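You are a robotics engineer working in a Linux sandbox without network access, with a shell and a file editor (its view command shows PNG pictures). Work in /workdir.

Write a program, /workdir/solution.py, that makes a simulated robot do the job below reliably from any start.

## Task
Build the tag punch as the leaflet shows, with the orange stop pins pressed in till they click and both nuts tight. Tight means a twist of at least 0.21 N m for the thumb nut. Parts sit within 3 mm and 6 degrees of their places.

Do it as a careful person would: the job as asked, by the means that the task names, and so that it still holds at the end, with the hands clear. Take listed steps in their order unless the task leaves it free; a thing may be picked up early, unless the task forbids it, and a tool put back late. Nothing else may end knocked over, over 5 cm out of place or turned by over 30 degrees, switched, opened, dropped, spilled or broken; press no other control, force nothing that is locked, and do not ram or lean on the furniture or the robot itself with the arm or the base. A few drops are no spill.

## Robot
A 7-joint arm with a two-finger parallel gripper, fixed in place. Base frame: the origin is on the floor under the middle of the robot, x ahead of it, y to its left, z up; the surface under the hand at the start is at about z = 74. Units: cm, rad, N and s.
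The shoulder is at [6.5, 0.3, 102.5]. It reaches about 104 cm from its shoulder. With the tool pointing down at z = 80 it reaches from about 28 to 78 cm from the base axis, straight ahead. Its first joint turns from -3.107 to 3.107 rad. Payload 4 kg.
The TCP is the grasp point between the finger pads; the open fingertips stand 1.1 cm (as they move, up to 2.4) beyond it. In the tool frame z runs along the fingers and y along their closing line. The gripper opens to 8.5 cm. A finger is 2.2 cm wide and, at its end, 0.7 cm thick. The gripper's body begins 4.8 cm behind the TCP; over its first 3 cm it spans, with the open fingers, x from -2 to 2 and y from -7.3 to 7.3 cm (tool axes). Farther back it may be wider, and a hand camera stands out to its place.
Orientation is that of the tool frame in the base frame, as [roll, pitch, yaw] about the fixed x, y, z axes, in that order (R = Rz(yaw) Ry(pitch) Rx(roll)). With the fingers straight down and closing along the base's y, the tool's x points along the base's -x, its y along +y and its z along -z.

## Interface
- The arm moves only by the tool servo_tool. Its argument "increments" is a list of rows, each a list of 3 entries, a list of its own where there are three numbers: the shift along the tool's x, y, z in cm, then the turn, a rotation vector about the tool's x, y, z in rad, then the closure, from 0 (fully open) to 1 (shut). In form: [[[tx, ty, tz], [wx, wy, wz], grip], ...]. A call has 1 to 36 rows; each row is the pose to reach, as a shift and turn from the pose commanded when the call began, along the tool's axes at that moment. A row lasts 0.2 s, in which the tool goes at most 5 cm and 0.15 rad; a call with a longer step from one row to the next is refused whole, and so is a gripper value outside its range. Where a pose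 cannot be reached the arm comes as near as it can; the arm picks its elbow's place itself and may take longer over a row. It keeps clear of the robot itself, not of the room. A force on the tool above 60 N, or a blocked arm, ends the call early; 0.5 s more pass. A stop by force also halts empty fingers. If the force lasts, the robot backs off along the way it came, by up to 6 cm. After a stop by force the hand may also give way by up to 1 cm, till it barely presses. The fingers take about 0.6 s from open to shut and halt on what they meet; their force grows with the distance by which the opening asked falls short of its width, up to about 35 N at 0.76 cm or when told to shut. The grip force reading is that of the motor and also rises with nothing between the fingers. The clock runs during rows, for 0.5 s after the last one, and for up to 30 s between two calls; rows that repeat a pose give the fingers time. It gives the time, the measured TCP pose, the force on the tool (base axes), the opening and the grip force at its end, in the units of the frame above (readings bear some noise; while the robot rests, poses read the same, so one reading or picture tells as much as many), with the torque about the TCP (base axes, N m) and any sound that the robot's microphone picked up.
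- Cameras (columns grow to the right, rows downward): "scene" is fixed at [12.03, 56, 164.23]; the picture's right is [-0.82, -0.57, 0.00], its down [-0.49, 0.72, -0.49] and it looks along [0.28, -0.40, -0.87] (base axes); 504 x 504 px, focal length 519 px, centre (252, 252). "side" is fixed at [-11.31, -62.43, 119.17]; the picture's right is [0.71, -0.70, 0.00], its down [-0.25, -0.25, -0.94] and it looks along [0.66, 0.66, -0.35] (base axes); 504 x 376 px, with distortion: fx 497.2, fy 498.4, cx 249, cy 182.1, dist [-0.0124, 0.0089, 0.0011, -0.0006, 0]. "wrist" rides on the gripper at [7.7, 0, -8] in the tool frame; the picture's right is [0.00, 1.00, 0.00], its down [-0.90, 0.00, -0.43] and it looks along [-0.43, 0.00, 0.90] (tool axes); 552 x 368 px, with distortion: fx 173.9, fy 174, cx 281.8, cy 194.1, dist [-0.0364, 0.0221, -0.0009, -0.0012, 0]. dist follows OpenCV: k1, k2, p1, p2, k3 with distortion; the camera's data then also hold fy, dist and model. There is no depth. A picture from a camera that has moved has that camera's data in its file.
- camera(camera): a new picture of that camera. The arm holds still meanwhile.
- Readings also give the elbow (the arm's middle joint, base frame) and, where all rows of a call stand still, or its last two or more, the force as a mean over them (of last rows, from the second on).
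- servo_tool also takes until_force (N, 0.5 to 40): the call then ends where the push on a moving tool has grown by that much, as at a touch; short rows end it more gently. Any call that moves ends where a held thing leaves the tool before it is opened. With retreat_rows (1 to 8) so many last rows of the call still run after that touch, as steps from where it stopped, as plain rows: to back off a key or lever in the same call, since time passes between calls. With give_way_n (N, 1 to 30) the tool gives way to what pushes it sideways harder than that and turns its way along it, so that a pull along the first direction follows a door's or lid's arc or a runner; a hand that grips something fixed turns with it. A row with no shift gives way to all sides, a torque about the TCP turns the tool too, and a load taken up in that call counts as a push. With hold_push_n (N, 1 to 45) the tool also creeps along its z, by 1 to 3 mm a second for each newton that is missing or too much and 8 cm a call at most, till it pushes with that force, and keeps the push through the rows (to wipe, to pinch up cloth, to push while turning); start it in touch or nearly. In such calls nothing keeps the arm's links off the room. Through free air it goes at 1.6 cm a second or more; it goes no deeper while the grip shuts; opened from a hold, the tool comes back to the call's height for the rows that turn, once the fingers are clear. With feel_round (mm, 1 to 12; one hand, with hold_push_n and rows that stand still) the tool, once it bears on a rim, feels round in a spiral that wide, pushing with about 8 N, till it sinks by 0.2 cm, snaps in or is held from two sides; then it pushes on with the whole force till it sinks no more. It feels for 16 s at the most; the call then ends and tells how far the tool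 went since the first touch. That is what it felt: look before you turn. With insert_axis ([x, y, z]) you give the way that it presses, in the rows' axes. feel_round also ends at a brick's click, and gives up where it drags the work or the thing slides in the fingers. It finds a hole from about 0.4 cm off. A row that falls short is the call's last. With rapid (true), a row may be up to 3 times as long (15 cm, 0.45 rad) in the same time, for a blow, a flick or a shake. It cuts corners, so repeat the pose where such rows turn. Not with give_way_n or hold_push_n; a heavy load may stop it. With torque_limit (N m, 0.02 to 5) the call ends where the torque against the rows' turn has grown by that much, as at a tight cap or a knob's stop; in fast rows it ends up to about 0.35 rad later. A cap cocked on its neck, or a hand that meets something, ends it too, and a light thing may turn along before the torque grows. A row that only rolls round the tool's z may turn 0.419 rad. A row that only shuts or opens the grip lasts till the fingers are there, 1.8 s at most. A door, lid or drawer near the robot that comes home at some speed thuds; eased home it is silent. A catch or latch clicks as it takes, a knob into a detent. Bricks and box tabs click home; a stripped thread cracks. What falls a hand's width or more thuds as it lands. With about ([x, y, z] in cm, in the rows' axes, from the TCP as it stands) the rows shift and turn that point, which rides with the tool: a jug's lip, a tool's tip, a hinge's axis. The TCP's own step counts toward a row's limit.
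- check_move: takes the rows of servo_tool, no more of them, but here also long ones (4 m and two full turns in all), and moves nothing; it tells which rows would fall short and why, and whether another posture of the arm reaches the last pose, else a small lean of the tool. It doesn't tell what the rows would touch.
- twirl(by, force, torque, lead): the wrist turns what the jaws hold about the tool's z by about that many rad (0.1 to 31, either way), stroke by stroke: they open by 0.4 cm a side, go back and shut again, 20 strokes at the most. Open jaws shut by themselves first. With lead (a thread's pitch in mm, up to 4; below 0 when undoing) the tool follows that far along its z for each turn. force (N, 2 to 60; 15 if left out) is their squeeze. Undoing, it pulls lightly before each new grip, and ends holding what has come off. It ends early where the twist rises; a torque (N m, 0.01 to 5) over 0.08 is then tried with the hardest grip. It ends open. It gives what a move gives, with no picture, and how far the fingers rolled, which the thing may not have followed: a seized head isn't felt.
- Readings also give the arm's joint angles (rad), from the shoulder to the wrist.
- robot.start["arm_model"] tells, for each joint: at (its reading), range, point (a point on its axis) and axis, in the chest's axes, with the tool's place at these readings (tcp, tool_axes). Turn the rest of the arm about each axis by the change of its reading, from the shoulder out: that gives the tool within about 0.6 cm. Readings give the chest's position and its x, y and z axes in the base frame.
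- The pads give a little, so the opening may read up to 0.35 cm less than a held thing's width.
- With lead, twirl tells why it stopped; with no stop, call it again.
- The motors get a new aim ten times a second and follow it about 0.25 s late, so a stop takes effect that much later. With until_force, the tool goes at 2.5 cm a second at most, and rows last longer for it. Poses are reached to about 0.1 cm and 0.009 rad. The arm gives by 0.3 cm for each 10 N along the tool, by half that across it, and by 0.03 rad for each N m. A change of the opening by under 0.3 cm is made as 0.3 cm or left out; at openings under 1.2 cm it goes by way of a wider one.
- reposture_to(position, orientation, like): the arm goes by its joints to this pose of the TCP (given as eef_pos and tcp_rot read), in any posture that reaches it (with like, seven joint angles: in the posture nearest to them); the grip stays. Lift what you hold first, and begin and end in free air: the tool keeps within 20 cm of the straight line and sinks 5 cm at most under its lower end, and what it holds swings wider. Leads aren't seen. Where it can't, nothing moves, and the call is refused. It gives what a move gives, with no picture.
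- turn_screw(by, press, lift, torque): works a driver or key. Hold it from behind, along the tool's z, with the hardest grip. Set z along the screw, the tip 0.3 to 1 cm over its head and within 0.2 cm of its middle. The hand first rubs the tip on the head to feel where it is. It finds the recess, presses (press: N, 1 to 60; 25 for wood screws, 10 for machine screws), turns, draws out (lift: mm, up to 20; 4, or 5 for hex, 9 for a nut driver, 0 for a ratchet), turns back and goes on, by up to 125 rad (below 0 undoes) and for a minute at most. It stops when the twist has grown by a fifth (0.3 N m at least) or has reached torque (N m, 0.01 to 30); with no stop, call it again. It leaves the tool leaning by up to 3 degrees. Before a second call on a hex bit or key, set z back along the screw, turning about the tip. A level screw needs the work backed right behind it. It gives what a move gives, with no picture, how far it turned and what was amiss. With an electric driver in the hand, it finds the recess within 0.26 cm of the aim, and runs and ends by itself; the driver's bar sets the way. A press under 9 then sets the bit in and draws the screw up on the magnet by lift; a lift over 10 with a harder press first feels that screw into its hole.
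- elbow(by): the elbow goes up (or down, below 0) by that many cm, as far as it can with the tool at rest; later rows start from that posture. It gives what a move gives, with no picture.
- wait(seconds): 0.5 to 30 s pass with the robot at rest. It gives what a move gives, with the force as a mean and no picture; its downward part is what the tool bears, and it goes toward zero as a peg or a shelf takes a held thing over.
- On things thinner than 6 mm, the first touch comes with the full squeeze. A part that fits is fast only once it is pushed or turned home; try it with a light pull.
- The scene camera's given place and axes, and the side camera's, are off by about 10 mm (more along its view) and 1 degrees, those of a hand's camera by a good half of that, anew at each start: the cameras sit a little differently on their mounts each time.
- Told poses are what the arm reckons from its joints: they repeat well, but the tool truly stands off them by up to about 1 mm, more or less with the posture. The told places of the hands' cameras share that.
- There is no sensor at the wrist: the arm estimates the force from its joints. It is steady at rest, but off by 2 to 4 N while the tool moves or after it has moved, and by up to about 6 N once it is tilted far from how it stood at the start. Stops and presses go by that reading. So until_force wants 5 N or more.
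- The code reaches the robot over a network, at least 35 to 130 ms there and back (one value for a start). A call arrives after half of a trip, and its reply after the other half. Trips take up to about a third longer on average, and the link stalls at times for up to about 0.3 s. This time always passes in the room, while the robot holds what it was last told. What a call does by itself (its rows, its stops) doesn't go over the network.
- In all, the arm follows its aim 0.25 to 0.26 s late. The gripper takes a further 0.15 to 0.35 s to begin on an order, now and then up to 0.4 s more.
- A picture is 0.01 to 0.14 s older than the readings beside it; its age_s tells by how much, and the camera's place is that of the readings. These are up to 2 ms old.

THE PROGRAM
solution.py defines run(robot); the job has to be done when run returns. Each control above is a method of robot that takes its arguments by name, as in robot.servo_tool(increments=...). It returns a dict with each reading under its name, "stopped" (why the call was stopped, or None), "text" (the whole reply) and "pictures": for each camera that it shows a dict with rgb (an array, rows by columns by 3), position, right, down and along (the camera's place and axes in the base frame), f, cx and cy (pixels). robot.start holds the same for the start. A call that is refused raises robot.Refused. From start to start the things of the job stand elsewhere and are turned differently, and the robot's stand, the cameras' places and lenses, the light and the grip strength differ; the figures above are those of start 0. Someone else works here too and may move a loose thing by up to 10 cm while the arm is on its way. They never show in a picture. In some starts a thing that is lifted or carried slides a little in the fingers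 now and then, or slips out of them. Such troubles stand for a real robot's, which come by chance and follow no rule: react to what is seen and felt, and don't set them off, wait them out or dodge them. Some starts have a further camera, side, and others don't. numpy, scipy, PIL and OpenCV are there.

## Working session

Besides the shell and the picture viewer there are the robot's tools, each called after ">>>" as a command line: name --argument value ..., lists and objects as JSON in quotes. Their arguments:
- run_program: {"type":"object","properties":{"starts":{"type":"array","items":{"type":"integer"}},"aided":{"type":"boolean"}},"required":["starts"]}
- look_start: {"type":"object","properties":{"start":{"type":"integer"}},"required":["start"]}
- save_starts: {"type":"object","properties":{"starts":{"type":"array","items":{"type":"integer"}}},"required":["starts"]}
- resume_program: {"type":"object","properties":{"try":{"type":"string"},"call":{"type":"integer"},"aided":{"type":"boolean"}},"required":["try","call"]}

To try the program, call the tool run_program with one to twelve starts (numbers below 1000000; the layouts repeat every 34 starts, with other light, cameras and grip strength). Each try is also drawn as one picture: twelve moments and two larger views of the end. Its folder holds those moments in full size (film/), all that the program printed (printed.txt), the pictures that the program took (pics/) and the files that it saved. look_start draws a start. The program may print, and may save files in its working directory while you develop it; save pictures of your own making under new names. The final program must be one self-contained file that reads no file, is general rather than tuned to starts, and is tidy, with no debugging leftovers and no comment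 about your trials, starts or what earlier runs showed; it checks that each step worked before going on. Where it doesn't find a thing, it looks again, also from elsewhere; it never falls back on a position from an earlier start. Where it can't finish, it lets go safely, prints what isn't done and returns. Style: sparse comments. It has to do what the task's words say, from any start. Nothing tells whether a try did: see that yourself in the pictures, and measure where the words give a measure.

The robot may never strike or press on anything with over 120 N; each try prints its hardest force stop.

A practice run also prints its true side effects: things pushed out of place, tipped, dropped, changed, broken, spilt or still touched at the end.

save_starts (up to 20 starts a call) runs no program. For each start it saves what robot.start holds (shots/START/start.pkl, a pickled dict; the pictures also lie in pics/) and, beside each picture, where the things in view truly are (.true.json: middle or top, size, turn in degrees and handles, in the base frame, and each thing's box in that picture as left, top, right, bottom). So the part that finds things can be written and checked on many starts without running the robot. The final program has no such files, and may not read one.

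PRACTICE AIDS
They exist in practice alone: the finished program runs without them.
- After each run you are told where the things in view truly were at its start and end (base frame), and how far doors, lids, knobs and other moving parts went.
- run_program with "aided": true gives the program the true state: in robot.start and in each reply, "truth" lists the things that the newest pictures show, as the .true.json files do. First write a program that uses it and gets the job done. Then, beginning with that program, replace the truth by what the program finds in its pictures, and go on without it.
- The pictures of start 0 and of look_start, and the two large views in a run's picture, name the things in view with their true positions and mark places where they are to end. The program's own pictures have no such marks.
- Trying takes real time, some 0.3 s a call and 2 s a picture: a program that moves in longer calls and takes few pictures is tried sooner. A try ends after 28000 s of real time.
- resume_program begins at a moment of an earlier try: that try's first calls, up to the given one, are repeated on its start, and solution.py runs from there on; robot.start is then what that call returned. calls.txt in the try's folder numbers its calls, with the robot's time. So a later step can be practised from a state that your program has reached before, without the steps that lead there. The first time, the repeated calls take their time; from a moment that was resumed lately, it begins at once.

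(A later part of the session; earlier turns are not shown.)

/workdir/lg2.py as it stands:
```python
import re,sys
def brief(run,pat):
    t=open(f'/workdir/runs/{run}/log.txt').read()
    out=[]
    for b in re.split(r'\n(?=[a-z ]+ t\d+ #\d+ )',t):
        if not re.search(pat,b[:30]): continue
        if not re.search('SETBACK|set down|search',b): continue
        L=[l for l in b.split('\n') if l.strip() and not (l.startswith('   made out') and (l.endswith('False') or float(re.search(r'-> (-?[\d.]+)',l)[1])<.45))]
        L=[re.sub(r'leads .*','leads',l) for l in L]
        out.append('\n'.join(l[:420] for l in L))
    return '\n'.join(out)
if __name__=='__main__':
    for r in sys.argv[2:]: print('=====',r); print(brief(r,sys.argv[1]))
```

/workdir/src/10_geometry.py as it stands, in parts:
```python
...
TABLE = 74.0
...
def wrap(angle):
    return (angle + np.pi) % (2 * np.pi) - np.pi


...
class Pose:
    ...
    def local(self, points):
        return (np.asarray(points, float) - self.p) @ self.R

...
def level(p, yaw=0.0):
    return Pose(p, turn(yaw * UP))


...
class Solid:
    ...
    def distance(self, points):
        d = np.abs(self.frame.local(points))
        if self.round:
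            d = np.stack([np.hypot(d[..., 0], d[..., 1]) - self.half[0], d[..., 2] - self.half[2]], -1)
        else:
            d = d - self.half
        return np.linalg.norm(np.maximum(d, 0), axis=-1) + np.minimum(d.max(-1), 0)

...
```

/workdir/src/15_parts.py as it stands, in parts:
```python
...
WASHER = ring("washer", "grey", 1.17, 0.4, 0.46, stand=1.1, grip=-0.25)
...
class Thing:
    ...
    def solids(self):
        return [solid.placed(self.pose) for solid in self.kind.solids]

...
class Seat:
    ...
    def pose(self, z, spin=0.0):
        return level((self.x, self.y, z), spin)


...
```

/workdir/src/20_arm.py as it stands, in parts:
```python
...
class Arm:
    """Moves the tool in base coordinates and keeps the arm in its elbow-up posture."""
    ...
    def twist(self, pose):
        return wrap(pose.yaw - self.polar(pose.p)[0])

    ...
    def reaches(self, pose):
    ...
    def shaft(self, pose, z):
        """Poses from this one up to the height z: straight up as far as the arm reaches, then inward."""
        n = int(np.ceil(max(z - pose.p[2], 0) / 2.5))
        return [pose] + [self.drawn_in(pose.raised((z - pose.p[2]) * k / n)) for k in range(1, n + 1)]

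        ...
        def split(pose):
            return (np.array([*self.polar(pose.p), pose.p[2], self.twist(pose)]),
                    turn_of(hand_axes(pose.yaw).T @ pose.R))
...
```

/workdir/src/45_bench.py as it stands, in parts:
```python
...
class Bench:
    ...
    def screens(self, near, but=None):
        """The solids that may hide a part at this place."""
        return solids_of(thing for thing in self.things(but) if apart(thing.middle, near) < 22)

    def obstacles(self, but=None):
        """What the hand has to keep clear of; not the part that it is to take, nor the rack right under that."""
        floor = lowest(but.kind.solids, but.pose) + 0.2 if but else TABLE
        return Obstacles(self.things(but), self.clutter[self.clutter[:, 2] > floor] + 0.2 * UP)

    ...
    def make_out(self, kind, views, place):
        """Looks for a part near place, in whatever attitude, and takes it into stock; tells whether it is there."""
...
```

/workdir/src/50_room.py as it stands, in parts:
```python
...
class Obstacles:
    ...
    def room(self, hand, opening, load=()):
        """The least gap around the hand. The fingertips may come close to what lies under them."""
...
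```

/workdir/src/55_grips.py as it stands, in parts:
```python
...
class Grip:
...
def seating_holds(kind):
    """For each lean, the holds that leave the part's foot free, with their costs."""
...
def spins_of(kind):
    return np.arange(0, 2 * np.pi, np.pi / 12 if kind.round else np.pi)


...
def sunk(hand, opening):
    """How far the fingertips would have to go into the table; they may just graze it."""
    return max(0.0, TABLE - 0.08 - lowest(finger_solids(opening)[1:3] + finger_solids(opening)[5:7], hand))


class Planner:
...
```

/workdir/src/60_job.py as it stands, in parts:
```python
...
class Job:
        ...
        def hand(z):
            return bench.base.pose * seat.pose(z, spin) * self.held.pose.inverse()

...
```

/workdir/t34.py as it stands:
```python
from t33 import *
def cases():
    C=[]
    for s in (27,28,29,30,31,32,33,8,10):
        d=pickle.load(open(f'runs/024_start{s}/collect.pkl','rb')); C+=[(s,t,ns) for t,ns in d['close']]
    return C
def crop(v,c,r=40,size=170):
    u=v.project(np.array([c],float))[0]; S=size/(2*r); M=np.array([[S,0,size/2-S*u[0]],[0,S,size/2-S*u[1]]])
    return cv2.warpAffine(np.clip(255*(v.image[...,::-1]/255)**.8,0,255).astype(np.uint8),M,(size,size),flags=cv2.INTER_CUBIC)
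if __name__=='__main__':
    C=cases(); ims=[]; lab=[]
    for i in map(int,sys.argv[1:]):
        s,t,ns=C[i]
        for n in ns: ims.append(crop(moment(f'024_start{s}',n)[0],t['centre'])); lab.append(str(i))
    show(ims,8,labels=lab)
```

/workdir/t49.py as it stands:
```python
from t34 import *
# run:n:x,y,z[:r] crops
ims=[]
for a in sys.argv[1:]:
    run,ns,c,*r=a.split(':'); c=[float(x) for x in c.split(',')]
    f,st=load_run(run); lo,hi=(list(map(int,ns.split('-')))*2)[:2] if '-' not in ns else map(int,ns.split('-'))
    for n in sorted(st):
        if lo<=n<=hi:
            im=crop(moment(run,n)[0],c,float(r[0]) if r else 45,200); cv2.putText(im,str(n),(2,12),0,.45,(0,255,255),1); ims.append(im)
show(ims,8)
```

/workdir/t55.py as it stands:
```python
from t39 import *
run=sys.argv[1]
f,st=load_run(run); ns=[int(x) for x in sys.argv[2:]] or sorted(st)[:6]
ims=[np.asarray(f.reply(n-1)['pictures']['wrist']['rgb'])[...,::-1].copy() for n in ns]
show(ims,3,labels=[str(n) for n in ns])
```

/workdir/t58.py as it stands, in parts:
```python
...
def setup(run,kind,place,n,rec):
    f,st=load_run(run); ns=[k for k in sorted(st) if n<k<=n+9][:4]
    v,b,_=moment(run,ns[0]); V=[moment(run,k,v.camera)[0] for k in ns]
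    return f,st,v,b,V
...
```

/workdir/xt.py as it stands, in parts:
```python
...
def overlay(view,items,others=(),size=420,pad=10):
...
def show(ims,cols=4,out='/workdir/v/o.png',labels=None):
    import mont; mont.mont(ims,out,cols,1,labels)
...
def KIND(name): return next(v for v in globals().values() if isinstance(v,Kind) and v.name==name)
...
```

View /workdir/v/o.png

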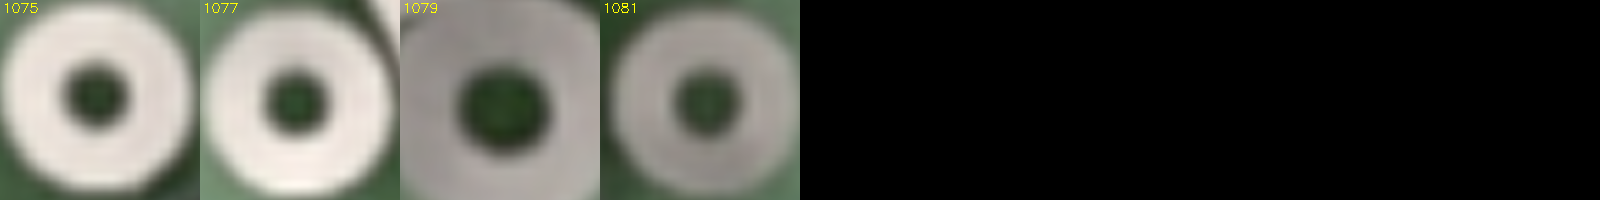

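```bash
cd /workdir; cat > t61.py <<'E'
from t58 import *
run='031_start65'
f,st,v,b,V=setup(run,WASHER,np.array([34.4,27.1,75.3]),1073,1042)
b.make_out(WASHER,V,np.array([34.4,27.1,75.3])); th=b.loose[-1]
arm=Arm(f); pl=Planner(arm,b); ob=b.obstacles(th)
hold=list(seating_holds(WASHER))[0][1][1]
for spin in spins_of(WASHER):
    g=Grip(hold,level((0,0,0),spin),WASHER.width+.7); h=g.hand(th.pose)
    sh=arm.shaft(h,TABLE+18)
    print('%.2f'%wrap(h.yaw-b.base.pose.yaw), arm.reaches(h), '%.2f'%arm.twist(h), sunk(h,g.opening), sunk(h,WASHER.width), np.round([ob.room(x,g.opening) for x in sh],2))
blk=b.loose[0]; print(b.base.pose.local(blk.middle), blk.pose.yaw-b.base.pose.yaw, blk.solids[0].distance(th.middle))
E
python3 t61.py | tail -26; python3 t55.py 031_start65 1077
```

```text
   made out 0.36 [36.6 27.8 80.2] -> 0.39 [36.34 27.95 80.18] [-0.74 -0.62  0.26] False
-2.26 True -0.76 0.0 0.0 [-0.97 -0.41 -0.13  1.05  2.38  2.99  3.    3.  ]
-2.00 True -0.50 0.0 0.0 [-0.31 -0.13  0.56  1.72  2.89  3.    3.    3.  ]
-1.73 True -0.24 0.0 0.0 [-0.84  0.44  1.17  2.7   3.    3.    3.    3.  ]
-1.47 True 0.02 0.0 0.0 [-0.98  0.44  1.22  3.    3.    3.    3.    3.  ]
-1.21 True 0.28 0.0 0.0 [-0.31  0.44  1.17  2.48  3.    3.    3.    3.  ]
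-0.95 True 0.55 0.0 0.0 [-0.41  0.44  0.87  1.55  2.49  3.    3.    3.  ]
-0.69 True 0.81 0.0 0.0 [-0.6  -0.41 -0.13  0.84  2.09  2.86  3.    3.  ]
-0.43 True 1.07 0.0 0.0 [-1.87 -1.1  -0.21  0.51  1.83  2.8   3.    3.  ]
-0.16 True 1.33 0.0 0.0 [-2.05 -1.16 -0.46  0.3   1.84  2.79  3.    3.  ]
0.10 True 1.59 0.0 0.0 [-2.15 -1.16 -0.4   0.37  1.89  2.81  3.    3.  ]
0.36 True 1.86 0.0 0.0 [-2.   -1.14 -0.43  0.16  1.73  2.79  3.    3.  ]
0.62 True 2.12 0.0 0.0 [-1.65 -0.8  -0.13  0.82  2.02  2.83  3.    3.  ]
0.88 True 2.38 0.0 0.0 [-0.97 -0.41 -0.13  1.05  2.38  2.99  3.    3.  ]
1.15 True 2.64 0.0 0.0 [-0.31 -0.13  0.56  1.72  2.89  3.    3.    3.  ]
1.41 False 2.90 0.0 0.0 [-0.31  0.47  1.17  2.7   3.    3.    3.    3.  ]
1.67 False -3.12 0.0 0.0 [-0.31  0.53  1.22  3.    3.    3.    3.    3.  ]
1.93 False -2.86 0.0 0.0 [-0.31  0.44  1.17  2.48  3.    3.    3.    3.  ]
2.19 True -2.59 0.0 0.0 [-0.41  0.44  0.87  1.55  2.49  3.    3.    3.  ]
2.45 True -2.33 0.0 0.0 [-0.6  -0.41 -0.13  0.84  2.09  2.86  3.    3.  ]
2.72 True -2.07 0.0 0.0 [-1.87 -1.1  -0.21  0.51  1.83  2.8   3.    3.  ]
2.98 True -1.81 0.0 0.0 [-2.05 -1.16 -0.46  0.3   1.84  2.79  3.    3.  ]
-3.04 True -1.55 0.0 0.0 [-2.15 -1.16 -0.4   0.37  1.89  2.81  3.    3.  ]
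-2.78 True -1.29 0.0 0.0 [-2.   -1.14 -0.43  0.16  1.73  2.79  3.    3.  ]
-2.52 True -1.02 0.0 0.0 [-1.65 -0.8  -0.13  0.82  2.02  2.83  3.    3.  ]
[-12.602  -1.241   2.214] -1.4322983164517948 3.640521521268661
```

View /workdir/v/o.png

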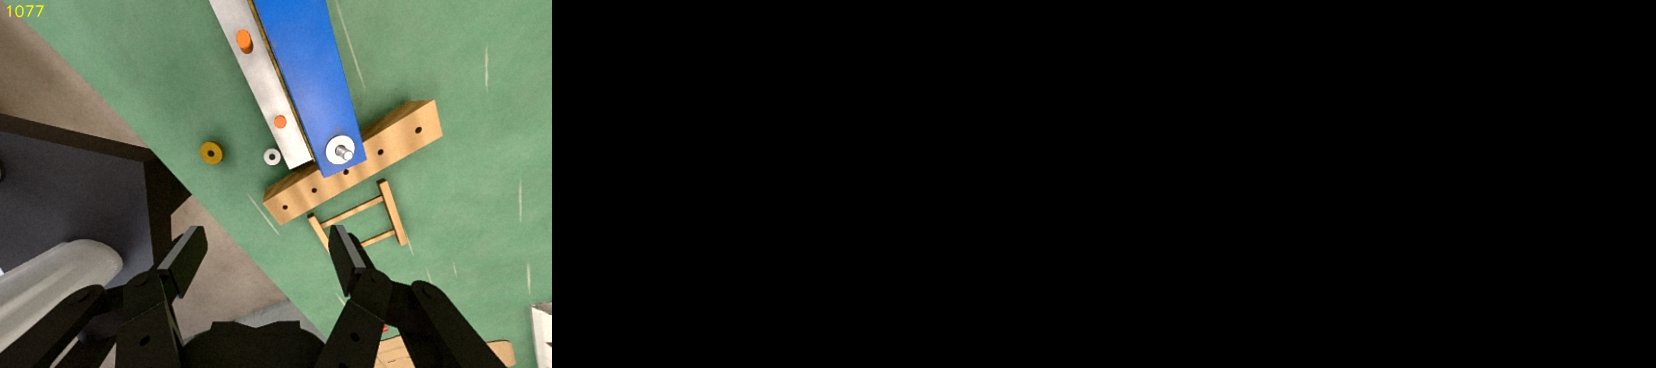

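```bash
cd /workdir; python3 lg2.py 'stop pin' 031_start73 031_start70 | cut -c1-300
```

```text
===== 031_start73
stop pin t161 #111 at [47.1 33.1 77.6] lean 0.0/0.0 along 0.0 gap 0.70 twist 0.1 [0.89 [-0.    0.05 -0.  ]] [0.77 [ 0.01  0.04 -0.  ]] [0.80 [ 0.01  0.01 -0.  ]] open 1.39 held [0.   0.   0.01]
INJECT 18   spin 1.57 twist -0.5 {#122 heard: thud left: injected} 
  SETBACK #123 the stop pin slipped out of the fingers ['mean force: [1.08, 0.69, -0.28]']
stop pin t228 #154 leads
  search at [49.4 37.  79.3] #155
   made out 0.90 [49.3 37.  79.7] -> 0.80 [49.37 37.01 79.23] [-0.  0.  1.] True
  search at [22.5 50.2 91.3] #163
  search at [14.7 63.  75.7] #171
   made out 0.79 [14.5 63.1 75.7] -> 0.54 [14.58 63.   74.78] [-0.38 -0.89  0.26] True
at [49.4 37.  77.5] lean 0.0/0.0 along 0.0 gap 0.70 twist 0.1 [0.95 [ 0.02 -0.04  0.  ]] [0.78 [ 0.    0.03 -0.  ]] [0.71 [ 0.  0. -0.]] open 1.39 held [ 0.    0.   -0.04]
  spin 1.57 twist -0.5 hold[0.67 [-0.01  0.   -0.  ] [-0.002  0.014  0.   ] | 0.70 [-0.04  0.   -0.02] 0.02] base[0.94 [-0.   -0.03] 0.001] base[1.00 [-0.    0.02] -0.000] <-0.00 -0.00 -0.21 F[-1. -2.  5.]><-0.01 -0.03 -0.34 F[-1. -2.  7.]><-0.02 -0.01 -0.39 F[-1. -4. 10.]><0.01 -0.00 -0.45 F[-2. -4
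stop pin t321 #205 at [15.2 64.5 74.3] lean 0.3/-1.3 along -0.2 gap 0.35 twist -0.3 [0.50 [ 0.    0.01 -0.04]] [0.48 [-0.   -0.    0.01]] [0.45 [-0.01 -0.01  0.02]] 
  SETBACK #215 the fingers did not get the stop pin ['mean force: [2.91, 1.03, 3.66]']
stop pin t387 #245 leads
  search at [14.6 63.  74.8] #246
   made out 0.85 [13.5 64.  75.7] -> 0.48 [13.55 64.22 75.29] [ 0.23 -0.88  0.41] True
at [13.2 65.7 74.6] lean 0.7/-0.5 along 0.4 gap 0.70 twist 0.1 [0.47 [-0.01  0.03 -0.04]] [0.46 [-0.01  0.01  0.01]] [0.42 [-0.03  0.03 -0.08]] 
  SETBACK #264 the fingers did not get the stop pin ['mean force: [0.68, 1.33, 0.16]']
stop pin t480 #296 leads
  search at [13.6 64.2 75.3] #297
   made out 0.86 [13.8 64.  75.7] -> 0.62 [13.69 64.37 75.09] [ 0.79 -0.51  0.34] True
at [12.4 65.2 74.5] lean 1.1/-0.2 along 0.4 gap 0.70 twist 0.6 [0.55 [ 0.01  0.   -0.01]] [0.46 [ 0.02  0.   -0.05]] [0.46 [-0.01 -0.    0.02]] 
  SETBACK #316 the fingers did not get the stop pin ['mean force: [-0.1, 1.71, 1.47]']
stop pin t585 #349 leads
  search at [13.7 64.4 75.1] #350
   made out 0.83 [13.8 64.2 75.7] -> 0.56 [13.55 64.41 75.01] [ 0.86 -0.31  0.39] True
  search at [19.4 50.9 79.7] #358
   made out 0.47 [19.2 51.1 79.2] -> 0.45 [19.29 51.47 78.83] [-0.04  0.32  0.95] True
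  search at [ 8.2 89.1 79.7] #366
  search at [ 5.7 27.4 78.7] #374
  search at [11.7 22.6 75.7] #382
  search at [20.9 16.4 75.7] #390
  search at [24.4 20.6 79.7] #398
  search at [16.4 16.4 75.7] #406
unwind [0.206, 0.412, -0.89, 2.47, 0.691, 0.513, 1.225]
at [ 5.1 61.6 75.2] lean 0.0/0.0 along 0.0 gap 0.70 twist -1.0 [1.00 [-0.04  0.05 -0.  ]] [1.00 [-0.01 -0.   -0.  ]] [1.00 [-0.01 -0.02  0.  ]] open 4.0 held [0.03 0.   0.01]
  set down at [39.2 45.7 74. ] tilt 0.0 twist 0.7 hold[0.95 [-0.02 -0.    0.  ] [-0.001  0.002  0.001] | 0.95 [-0.02 -0.    0.  ] 0.00] down 0.02 F[1. 2. 4.]
at [12.1 64.9 74.3] lean 0.9/-0.3 along 0.8 gap 0.70 twist 1.7 [0.38 [ 0.01  0.01 -0.02]] 
  SETBACK #440 the stop pin is not where it was seen []
stop pin t855 #472 leads
  search at [13.5 64.4 75. ] #473
   made out 0.79 [13.6 64.1 75.7] -> 0.72 [13.84 64.12 74.69] [-0.45 -0.89  0.  ] True
  search at [19.8 50.9 79.7] #481
  search at [35.5 63.4 78.2] #489
  search at [ 3.  29.4 80.2] #497
  search at [ 6.5 23.7 75.7] #505
  search at [15.3 25.9 78.7] #513
  search at [18.8 19.4 75.7] #521
  search at [61.3 40.2 76.2] #529
at [14.6 65.6 74.7] lean 1.0/0.0 along 0.2 gap 0.35 twist 1.2 [0.73 [ 0.  0. -0.]] [0.72 [ 0.01  0.01 -0.  ]] [0.69 [ 0.01 -0.   -0.  ]] open 2.67 held [-0.04  0.   -0.01]
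  set down at [22.7 60.1 74.7] tilt 1.6 twist -1.6 down 0.06 F[-0. -0.  7.]
   made out 0.80 [23.7 61.5 75.7] -> 0.51 [23.8  61.57 74.69] [-0.3  -0.95 -0.  ] True
unwind [0.972, 1.22, -1.045, 0.853, 0.962, 1.443, 2.108]
at [24.3 63.2 74.7] lean 0.3/-1.3 along -0.4 gap 0.70 twist -0.0 [0.42 [-0. -0. -0.]] [0.40 [-0.04  0.04 -0.  ]] [0.41 [-0.02  0.   -0.  ]] open 1.39 held [-0.05  0.    0.04]
  set down at [21.5 61.9 74.7] tilt 1.6 twist 1.8 down -0.00 F[-1. -0.  6.]
   made out 0.80 [23.1 62.  75.7] -> 0.56 [23.29 62.   74.84] [-0.93  0.11 -0.36] True
at [24.9 61.8 75.5] lean 0.5/1.4 along 0.3 gap 0.70 twist 1.7 [0.49 [-0.04  0.01 -0.12]] [0.44 [-0.01  0.02 -0.03]] [0.41 [-0.01  0.04 -0.14]] open 1.39 held [0.1  0.   0.25]
  set down at [22.7 60.1 74.7] tilt 1.6 twist 0.0 down 0.16 F[-2.  2.  4.]
   made out 0.82 [23.1 62.  75.7] -> 0.61 [23.15 62.14 74.69] [0.29 0.96 0.  ] True
at [22.7 60.5 74.7] lean 0.2/1.4 along 0.4 gap 0.70 twist -0.0 [0.60 [ 0.06 -0.01 -0.  ]] [0.62 [ 0.   -0.01 -0.  ]] [0.55 [-0.04 -0.01 -0.  ]] open 1.39 held [-0.01  0.    0.03]
  set down at [22.7 60.1 74.7] tilt 1.6 twist 0.0 down 0.01 F[-0.  1.  8.]
   made out 0.80 [23.1 61.7 75.7] -> 0.58 [23.14 61.83 74.69] [0.33 0.95 0.  ] True
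at [22.6 60.2 74.7] lean 0.2/1.4 along 0.4 gap 0.70 twist -0.1 [0.58 [-0.02  0.   -0.  ]] [0.59 [ 0.   -0.01 -0.  ]] [0.55 [ 0.06 -0.02 -0.  ]] open 1.39 held [-0.01  0.   -0.01]
  set down at [22.7 60.1 74.7] tilt 1.6 twist 0.0 down -0.01 F[-0.  2.  5.]
   made out 0.79 [23.1 61.7 75.7] -> 0.60 [23.14 61.76 74.69] [0.35 0.94 0.  ] True
  SETBACK #689 no stop pin lies where the fingers can take it []
stop pin t1473 #721 leads
  search at [23.2 61.8 74.7] #722
   made out 0.79 [23.1 61.6 75.7] -> 0.69 [23.2  61.78 74.68] [0.29 0.94 0.16] True
at [22.7 60.2 74.4] lean 0.8/0.0 along 0.2 gap 0.70 twist -1.8 [0.69 [-0.   -0.01 -0.01]] [0.66 [ 0.    0.01 -0.  ]] [0.56 [-0.03  0.01 -0.03]] open 2.75 held [-0.06  0.    0.03]
  set down at [28.5 28.4 74.7] tilt 1.6 twist -1.5 down 0.00 F[-1.  2.  6.]
   made out 0.76 [29.5 29.7 75.7] -> 0.55 [29.64 29.73 74.69] [0.47 0.88 0.  ] True
at [28.8 28.2 74.7] lean 0.5/1.1 along 0.2 gap 0.70 twist 0.2 [0.57 [-0.   -0.01 -0.  ]] [0.58 [-0.02  0.   -0.  ]] [0.56 [-0.04  0.01  0.  ]] open 1.39 held [0.03 0.   0.01]
  set down at [32.8 29.7 74. ] tilt 0.0 twist -0.7 {#770 out of reach, approached as far as the arm can: row 25 (row 25: joint 7 at its end (1 is at the shoulder); short by 0.4 cm and 0.052 rad)} 
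  SETBACK #770 the arm stopped on its way ['out of reach, approached as far as the arm can: row 25 (row 25: joint 7 at its end (1 is at the shoulder); short by 0.4 cm and 0.052 rad)']
stop pin t1655 #812 leads
  search at [32.9 26.7 76.2] #813
   made out 0.60 [32.7 26.6 76.7] -> 0.82 [32.83 26.69 75.7 ] [-0. -0.  1.] True
at [32.8 26.7 74. ] lean 0.0/0.0 along 0.0 gap 0.70 twist 0.0 [0.96 [ 0.   -0.05 -0.  ]] [0.84 [-0.04  0.03  0.  ]] [0.80 [-0.   -0.01 -0.  ]] open 1.39 held [-0.02  0.    0.04]
  spin 1.57 twist -0.3 hold[0.70 [-0.05  0.   -0.  ] [ 0.002  0.009 -0.   ] | 0.70 [-0.04  0.    0.03] 0.02] base[0.93 [-0.02 -0.01] -0.001] base[1.00 [-0.01 -0.01] -0.000] <-0.04 -0.05 -0.27 F[-0. -3.  4.]><-0.01 -0.02 -0.32 F[-1. -5.  8.]><-0.01 -0.05 -0.40 F[-0. -4. 10.]><-0.02 -0.04 -0.44 F[-1. 
===== 031_start70
stop pin t577 #317 at [52.7 26.5 77.6] lean 0.0/0.0 along 0.0 gap 0.70 twist 0.0 [0.78 [ 0.03 -0.04 -0.  ]] [0.77 [ 0.02 -0.   -0.  ]] [0.64 [-0.01  0.04 -0.  ]] open 1.41 held [-0.03  0.   -0.02]
INJECT 6 {#327 mean force: [1.87, -0.58, 0.12] left: injected} 
  SETBACK #328 the stop pin slipped out of the fingers ['mean force: [1.98, -0.58, -0.09]']
stop pin t664 #359 leads
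  search at [55.7 30.  79.3] #360
   made out 0.93 [55.5 30.  79.7] -> 0.81 [55.67 30.   79.24] [-0. -0.  1.] True
   made out 0.87 [50.8 25.2 79.2] -> 0.73 [50.87 25.18 79.14] [0.27 0.96 0.02] True
   made out 0.87 [50.8 25.2 79.2] -> 0.73 [50.87 25.18 79.14] [0.27 0.96 0.02] True
at [55.7 30.  77.5] lean 0.0/0.0 along 0.0 gap 0.70 twist -0.0 [0.82 [-0.03 -0.    0.  ]] [0.76 [ 0.02  0.01 -0.  ]] [0.63 [ 0.01  0.01 -0.  ]] open 1.41 held [ 0.06  0.   -0.  ]
  spin 1.57 twist -0.3 hold[0.70 [-0.03  0.01 -0.  ] [-0.002  0.007 -0.   ] | 0.70 [-0.03  0.01  0.01] 0.01] base[0.95 [ 0.02 -0.05] -0.000] base[0.99 [-0.    0.01] -0.000] <-0.02 0.01 -0.18 F[-2. -0.  3.]><-0.02 0.01 -0.23 F[-1. -1.  8.]><-0.01 0.00 -0.34 F[-3. -2. 11.]><0.01 0.02 -0.41 F[-3. -2. 1
stop pin t735 #395 at [50.4 23.5 79.1] lean 0.4/1.1 along 0.1 gap 0.70 twist 0.8 [0.75 [ 0.  0. -0.]] [0.76 [-0.01 -0.   -0.01]] [0.77 [-0.01  0.    0.01]] open 1.41 held [0.06 0.   0.01]
  set down at [57.7 -5.5 74. ] tilt 0.0 twist 0.7 hold[0.90 [-0.01 -0.    0.  ] [-0.009  0.003  0.   ] | 0.94 [-0.01 -0.   -0.  ] 0.00] down -0.25 F[0. 0. 8.]
unwind [-1.415, 1.525, -1.103, 2.124, -0.204, -0.145, 1.927]
at [57.7 -5.5 74. ] lean 0.0/0.0 along 0.0 gap 0.70 twist -0.1 [0.37 [-0.68 -0.69 -0.  ]] [0.32 [-0.65 -0.09  0.  ]] [0.23 [ 0.04 -0.04 -0.  ]] 
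  SETBACK #431 the fingers did not get the stop pin ['mean force: [1.33, -0.93, 1.7]']
stop pin t859 #462 leads
  search at [57.7 -5.5 75.7] #463
   made out 0.78 [56.3 -6.3 75.7] -> 0.67 [56.32 -6.24 74.69] [0.91 0.41 0.  ] True
at [54.8 -6.9 74.7] lean 0.5/1.1 along 0.2 gap 0.70 twist 0.5 [0.69 [ 0.  0. -0.]] [0.66 [-0.03  0.06 -0.  ]] [0.65 [-0.02  0.04 -0.  ]] open 1.36 held [-0.04  0.    0.07]
  set down at [ 60.9 -11.9  74. ] tilt 0.0 twist 1.4 hold[0.63 [-0.05  0.01  0.  ] [ 0.014  0.023 -0.   ] | 0.83 [-0.07  0.01 -0.12] 0.07] down 0.06 F[-2.  1.  9.]
unwind [-1.14, 1.428, -0.92, 1.25, -0.12, 1.059, 1.974]
at [ 60.9 -11.9  74. ] lean 0.0/0.0 along 0.0 gap 0.70 twist 0.1 [0.86 [ 0.06  0.08 -0.  ]] [0.87 [-0.03 -0.    0.  ]] [0.71 [-0.01  0.    0.  ]] open 1.41 held [ 0.02  0.   -0.04]
  spin 1.57 twist -0.2 hold[0.73 [ 0.03  0.01 -0.  ] [0.002 0.006 0.   ] | 0.70 [-0.    0.   -0.05] -0.00] base[0.95 [-0.03 -0.04] -0.000] base[0.99 [0.03 0.04] 0.000] <-0.01 0.04 -0.23 F[-3. -0.  3.]><-0.01 0.03 -0.38 F[-3. -0.  4.]><-0.01 0.02 -0.43 F[-2.  0.  7.]><-0.01 -0.01 -0.51 F[-3. -0. 11.]
```

```bash
cd /workdir; python3 t49.py 031_start73:171-180:14.6,63,74.7:28 031_start73:246-254:13.6,64.2,74.7:28 031_start73:350-358:13.6,64.2,74.7:28  031_start73:722-730:23.2,61.8,74.7:28
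```

```text
(no output)
```

View /workdir/v/o.png

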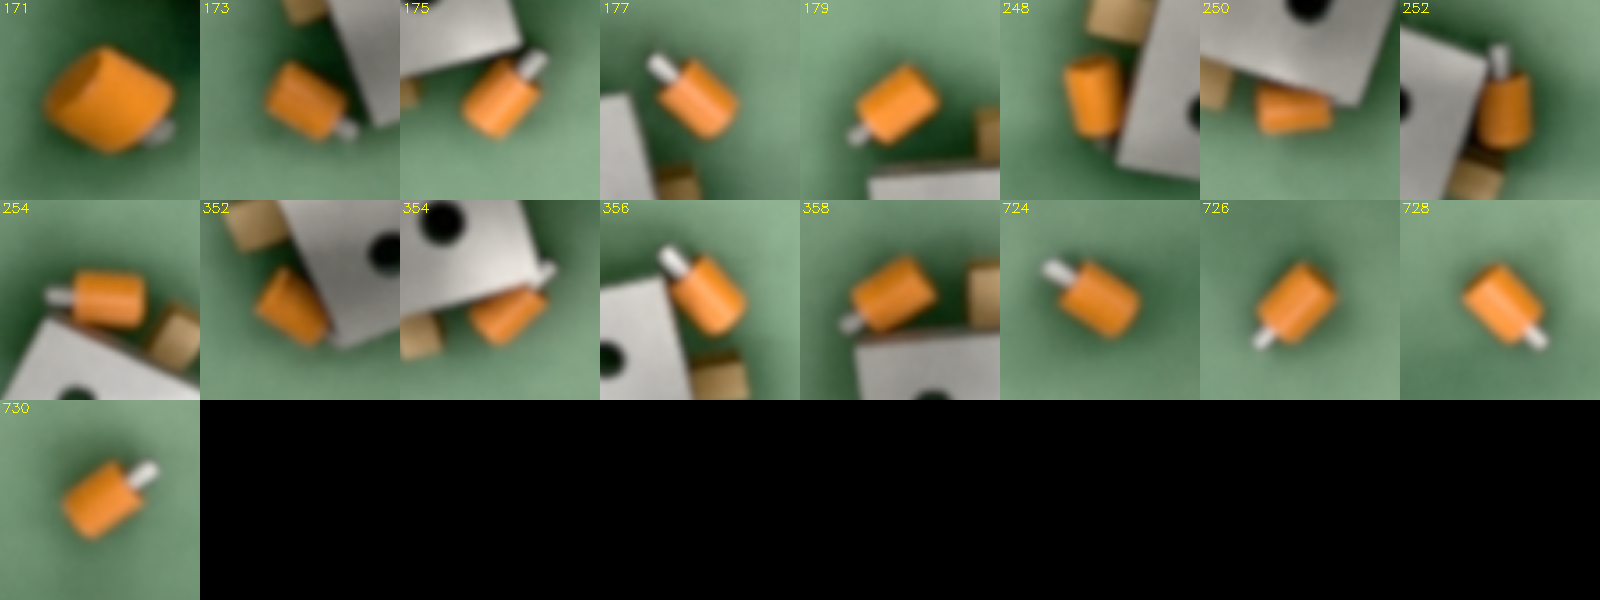

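```bash
cd /workdir; cat > t62.py <<'E'
from t58 import *
ims=[]
for a in sys.argv[1:]:
    run,kind,n,c=a.split(':'); kind=KIND(kind); n=int(n); place=np.array(c.split(','),float)
    f,st,v,b,V=setup(run,kind,place,n,0)
    b.make_out(kind,V,place); th=b.loose[-1]
    ims+=[overlay(w,[(kind,th.pose)],b.screens(place,th),300,8) for w in V]
show(ims,4)
E
python3 t62.py "031_start73:stop pin:171:14.6,63,75.7" "031_start73:stop pin:350:13.7,64.4,75.1" "031_start73:stop pin:722:23.2,61.8,74.7"
```

```text
   made out 0.79 [14.6 63.1 75.7] -> 0.56 [14.68 63.16 74.65] [0.37 0.91 0.16] True
   made out 0.46 [17.  55.  87.2] -> 0.11 [16.81 54.91 87.38] [-0.85  0.52  0.01] False
   made out 0.29 [12.8 62.8 79.7] -> 0.13 [12.61 62.88 79.85] [-0.35  0.05  0.93] False
   made out 0.83 [13.8 64.2 75.7] -> 0.52 [13.85 64.17 74.69] [0.41 0.91 0.  ] True
   made out 0.44 [16.1 56.4 87.2] -> 0.14 [15.89 56.46 87.12] [-0.76  0.65 -0.07] False
   made out 0.28 [ 5.7 62.  80.2] -> 0.10 [ 5.76 61.76 79.95] [ 0.15 -0.3   0.94] False
   made out 0.78 [23.2 61.6 75.7] -> 0.69 [23.19 61.77 74.66] [0.29 0.95 0.13] True
   made out 0.46 [15.2 53.8 85.7] -> 0.13 [15.29 53.92 85.98] [-0.69  0.73  0.02] False
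   made out 0.34 [18.7 53.8 86.7] -> 0.14 [18.8  53.39 86.61] [-0.98 -0.01  0.18] False
```

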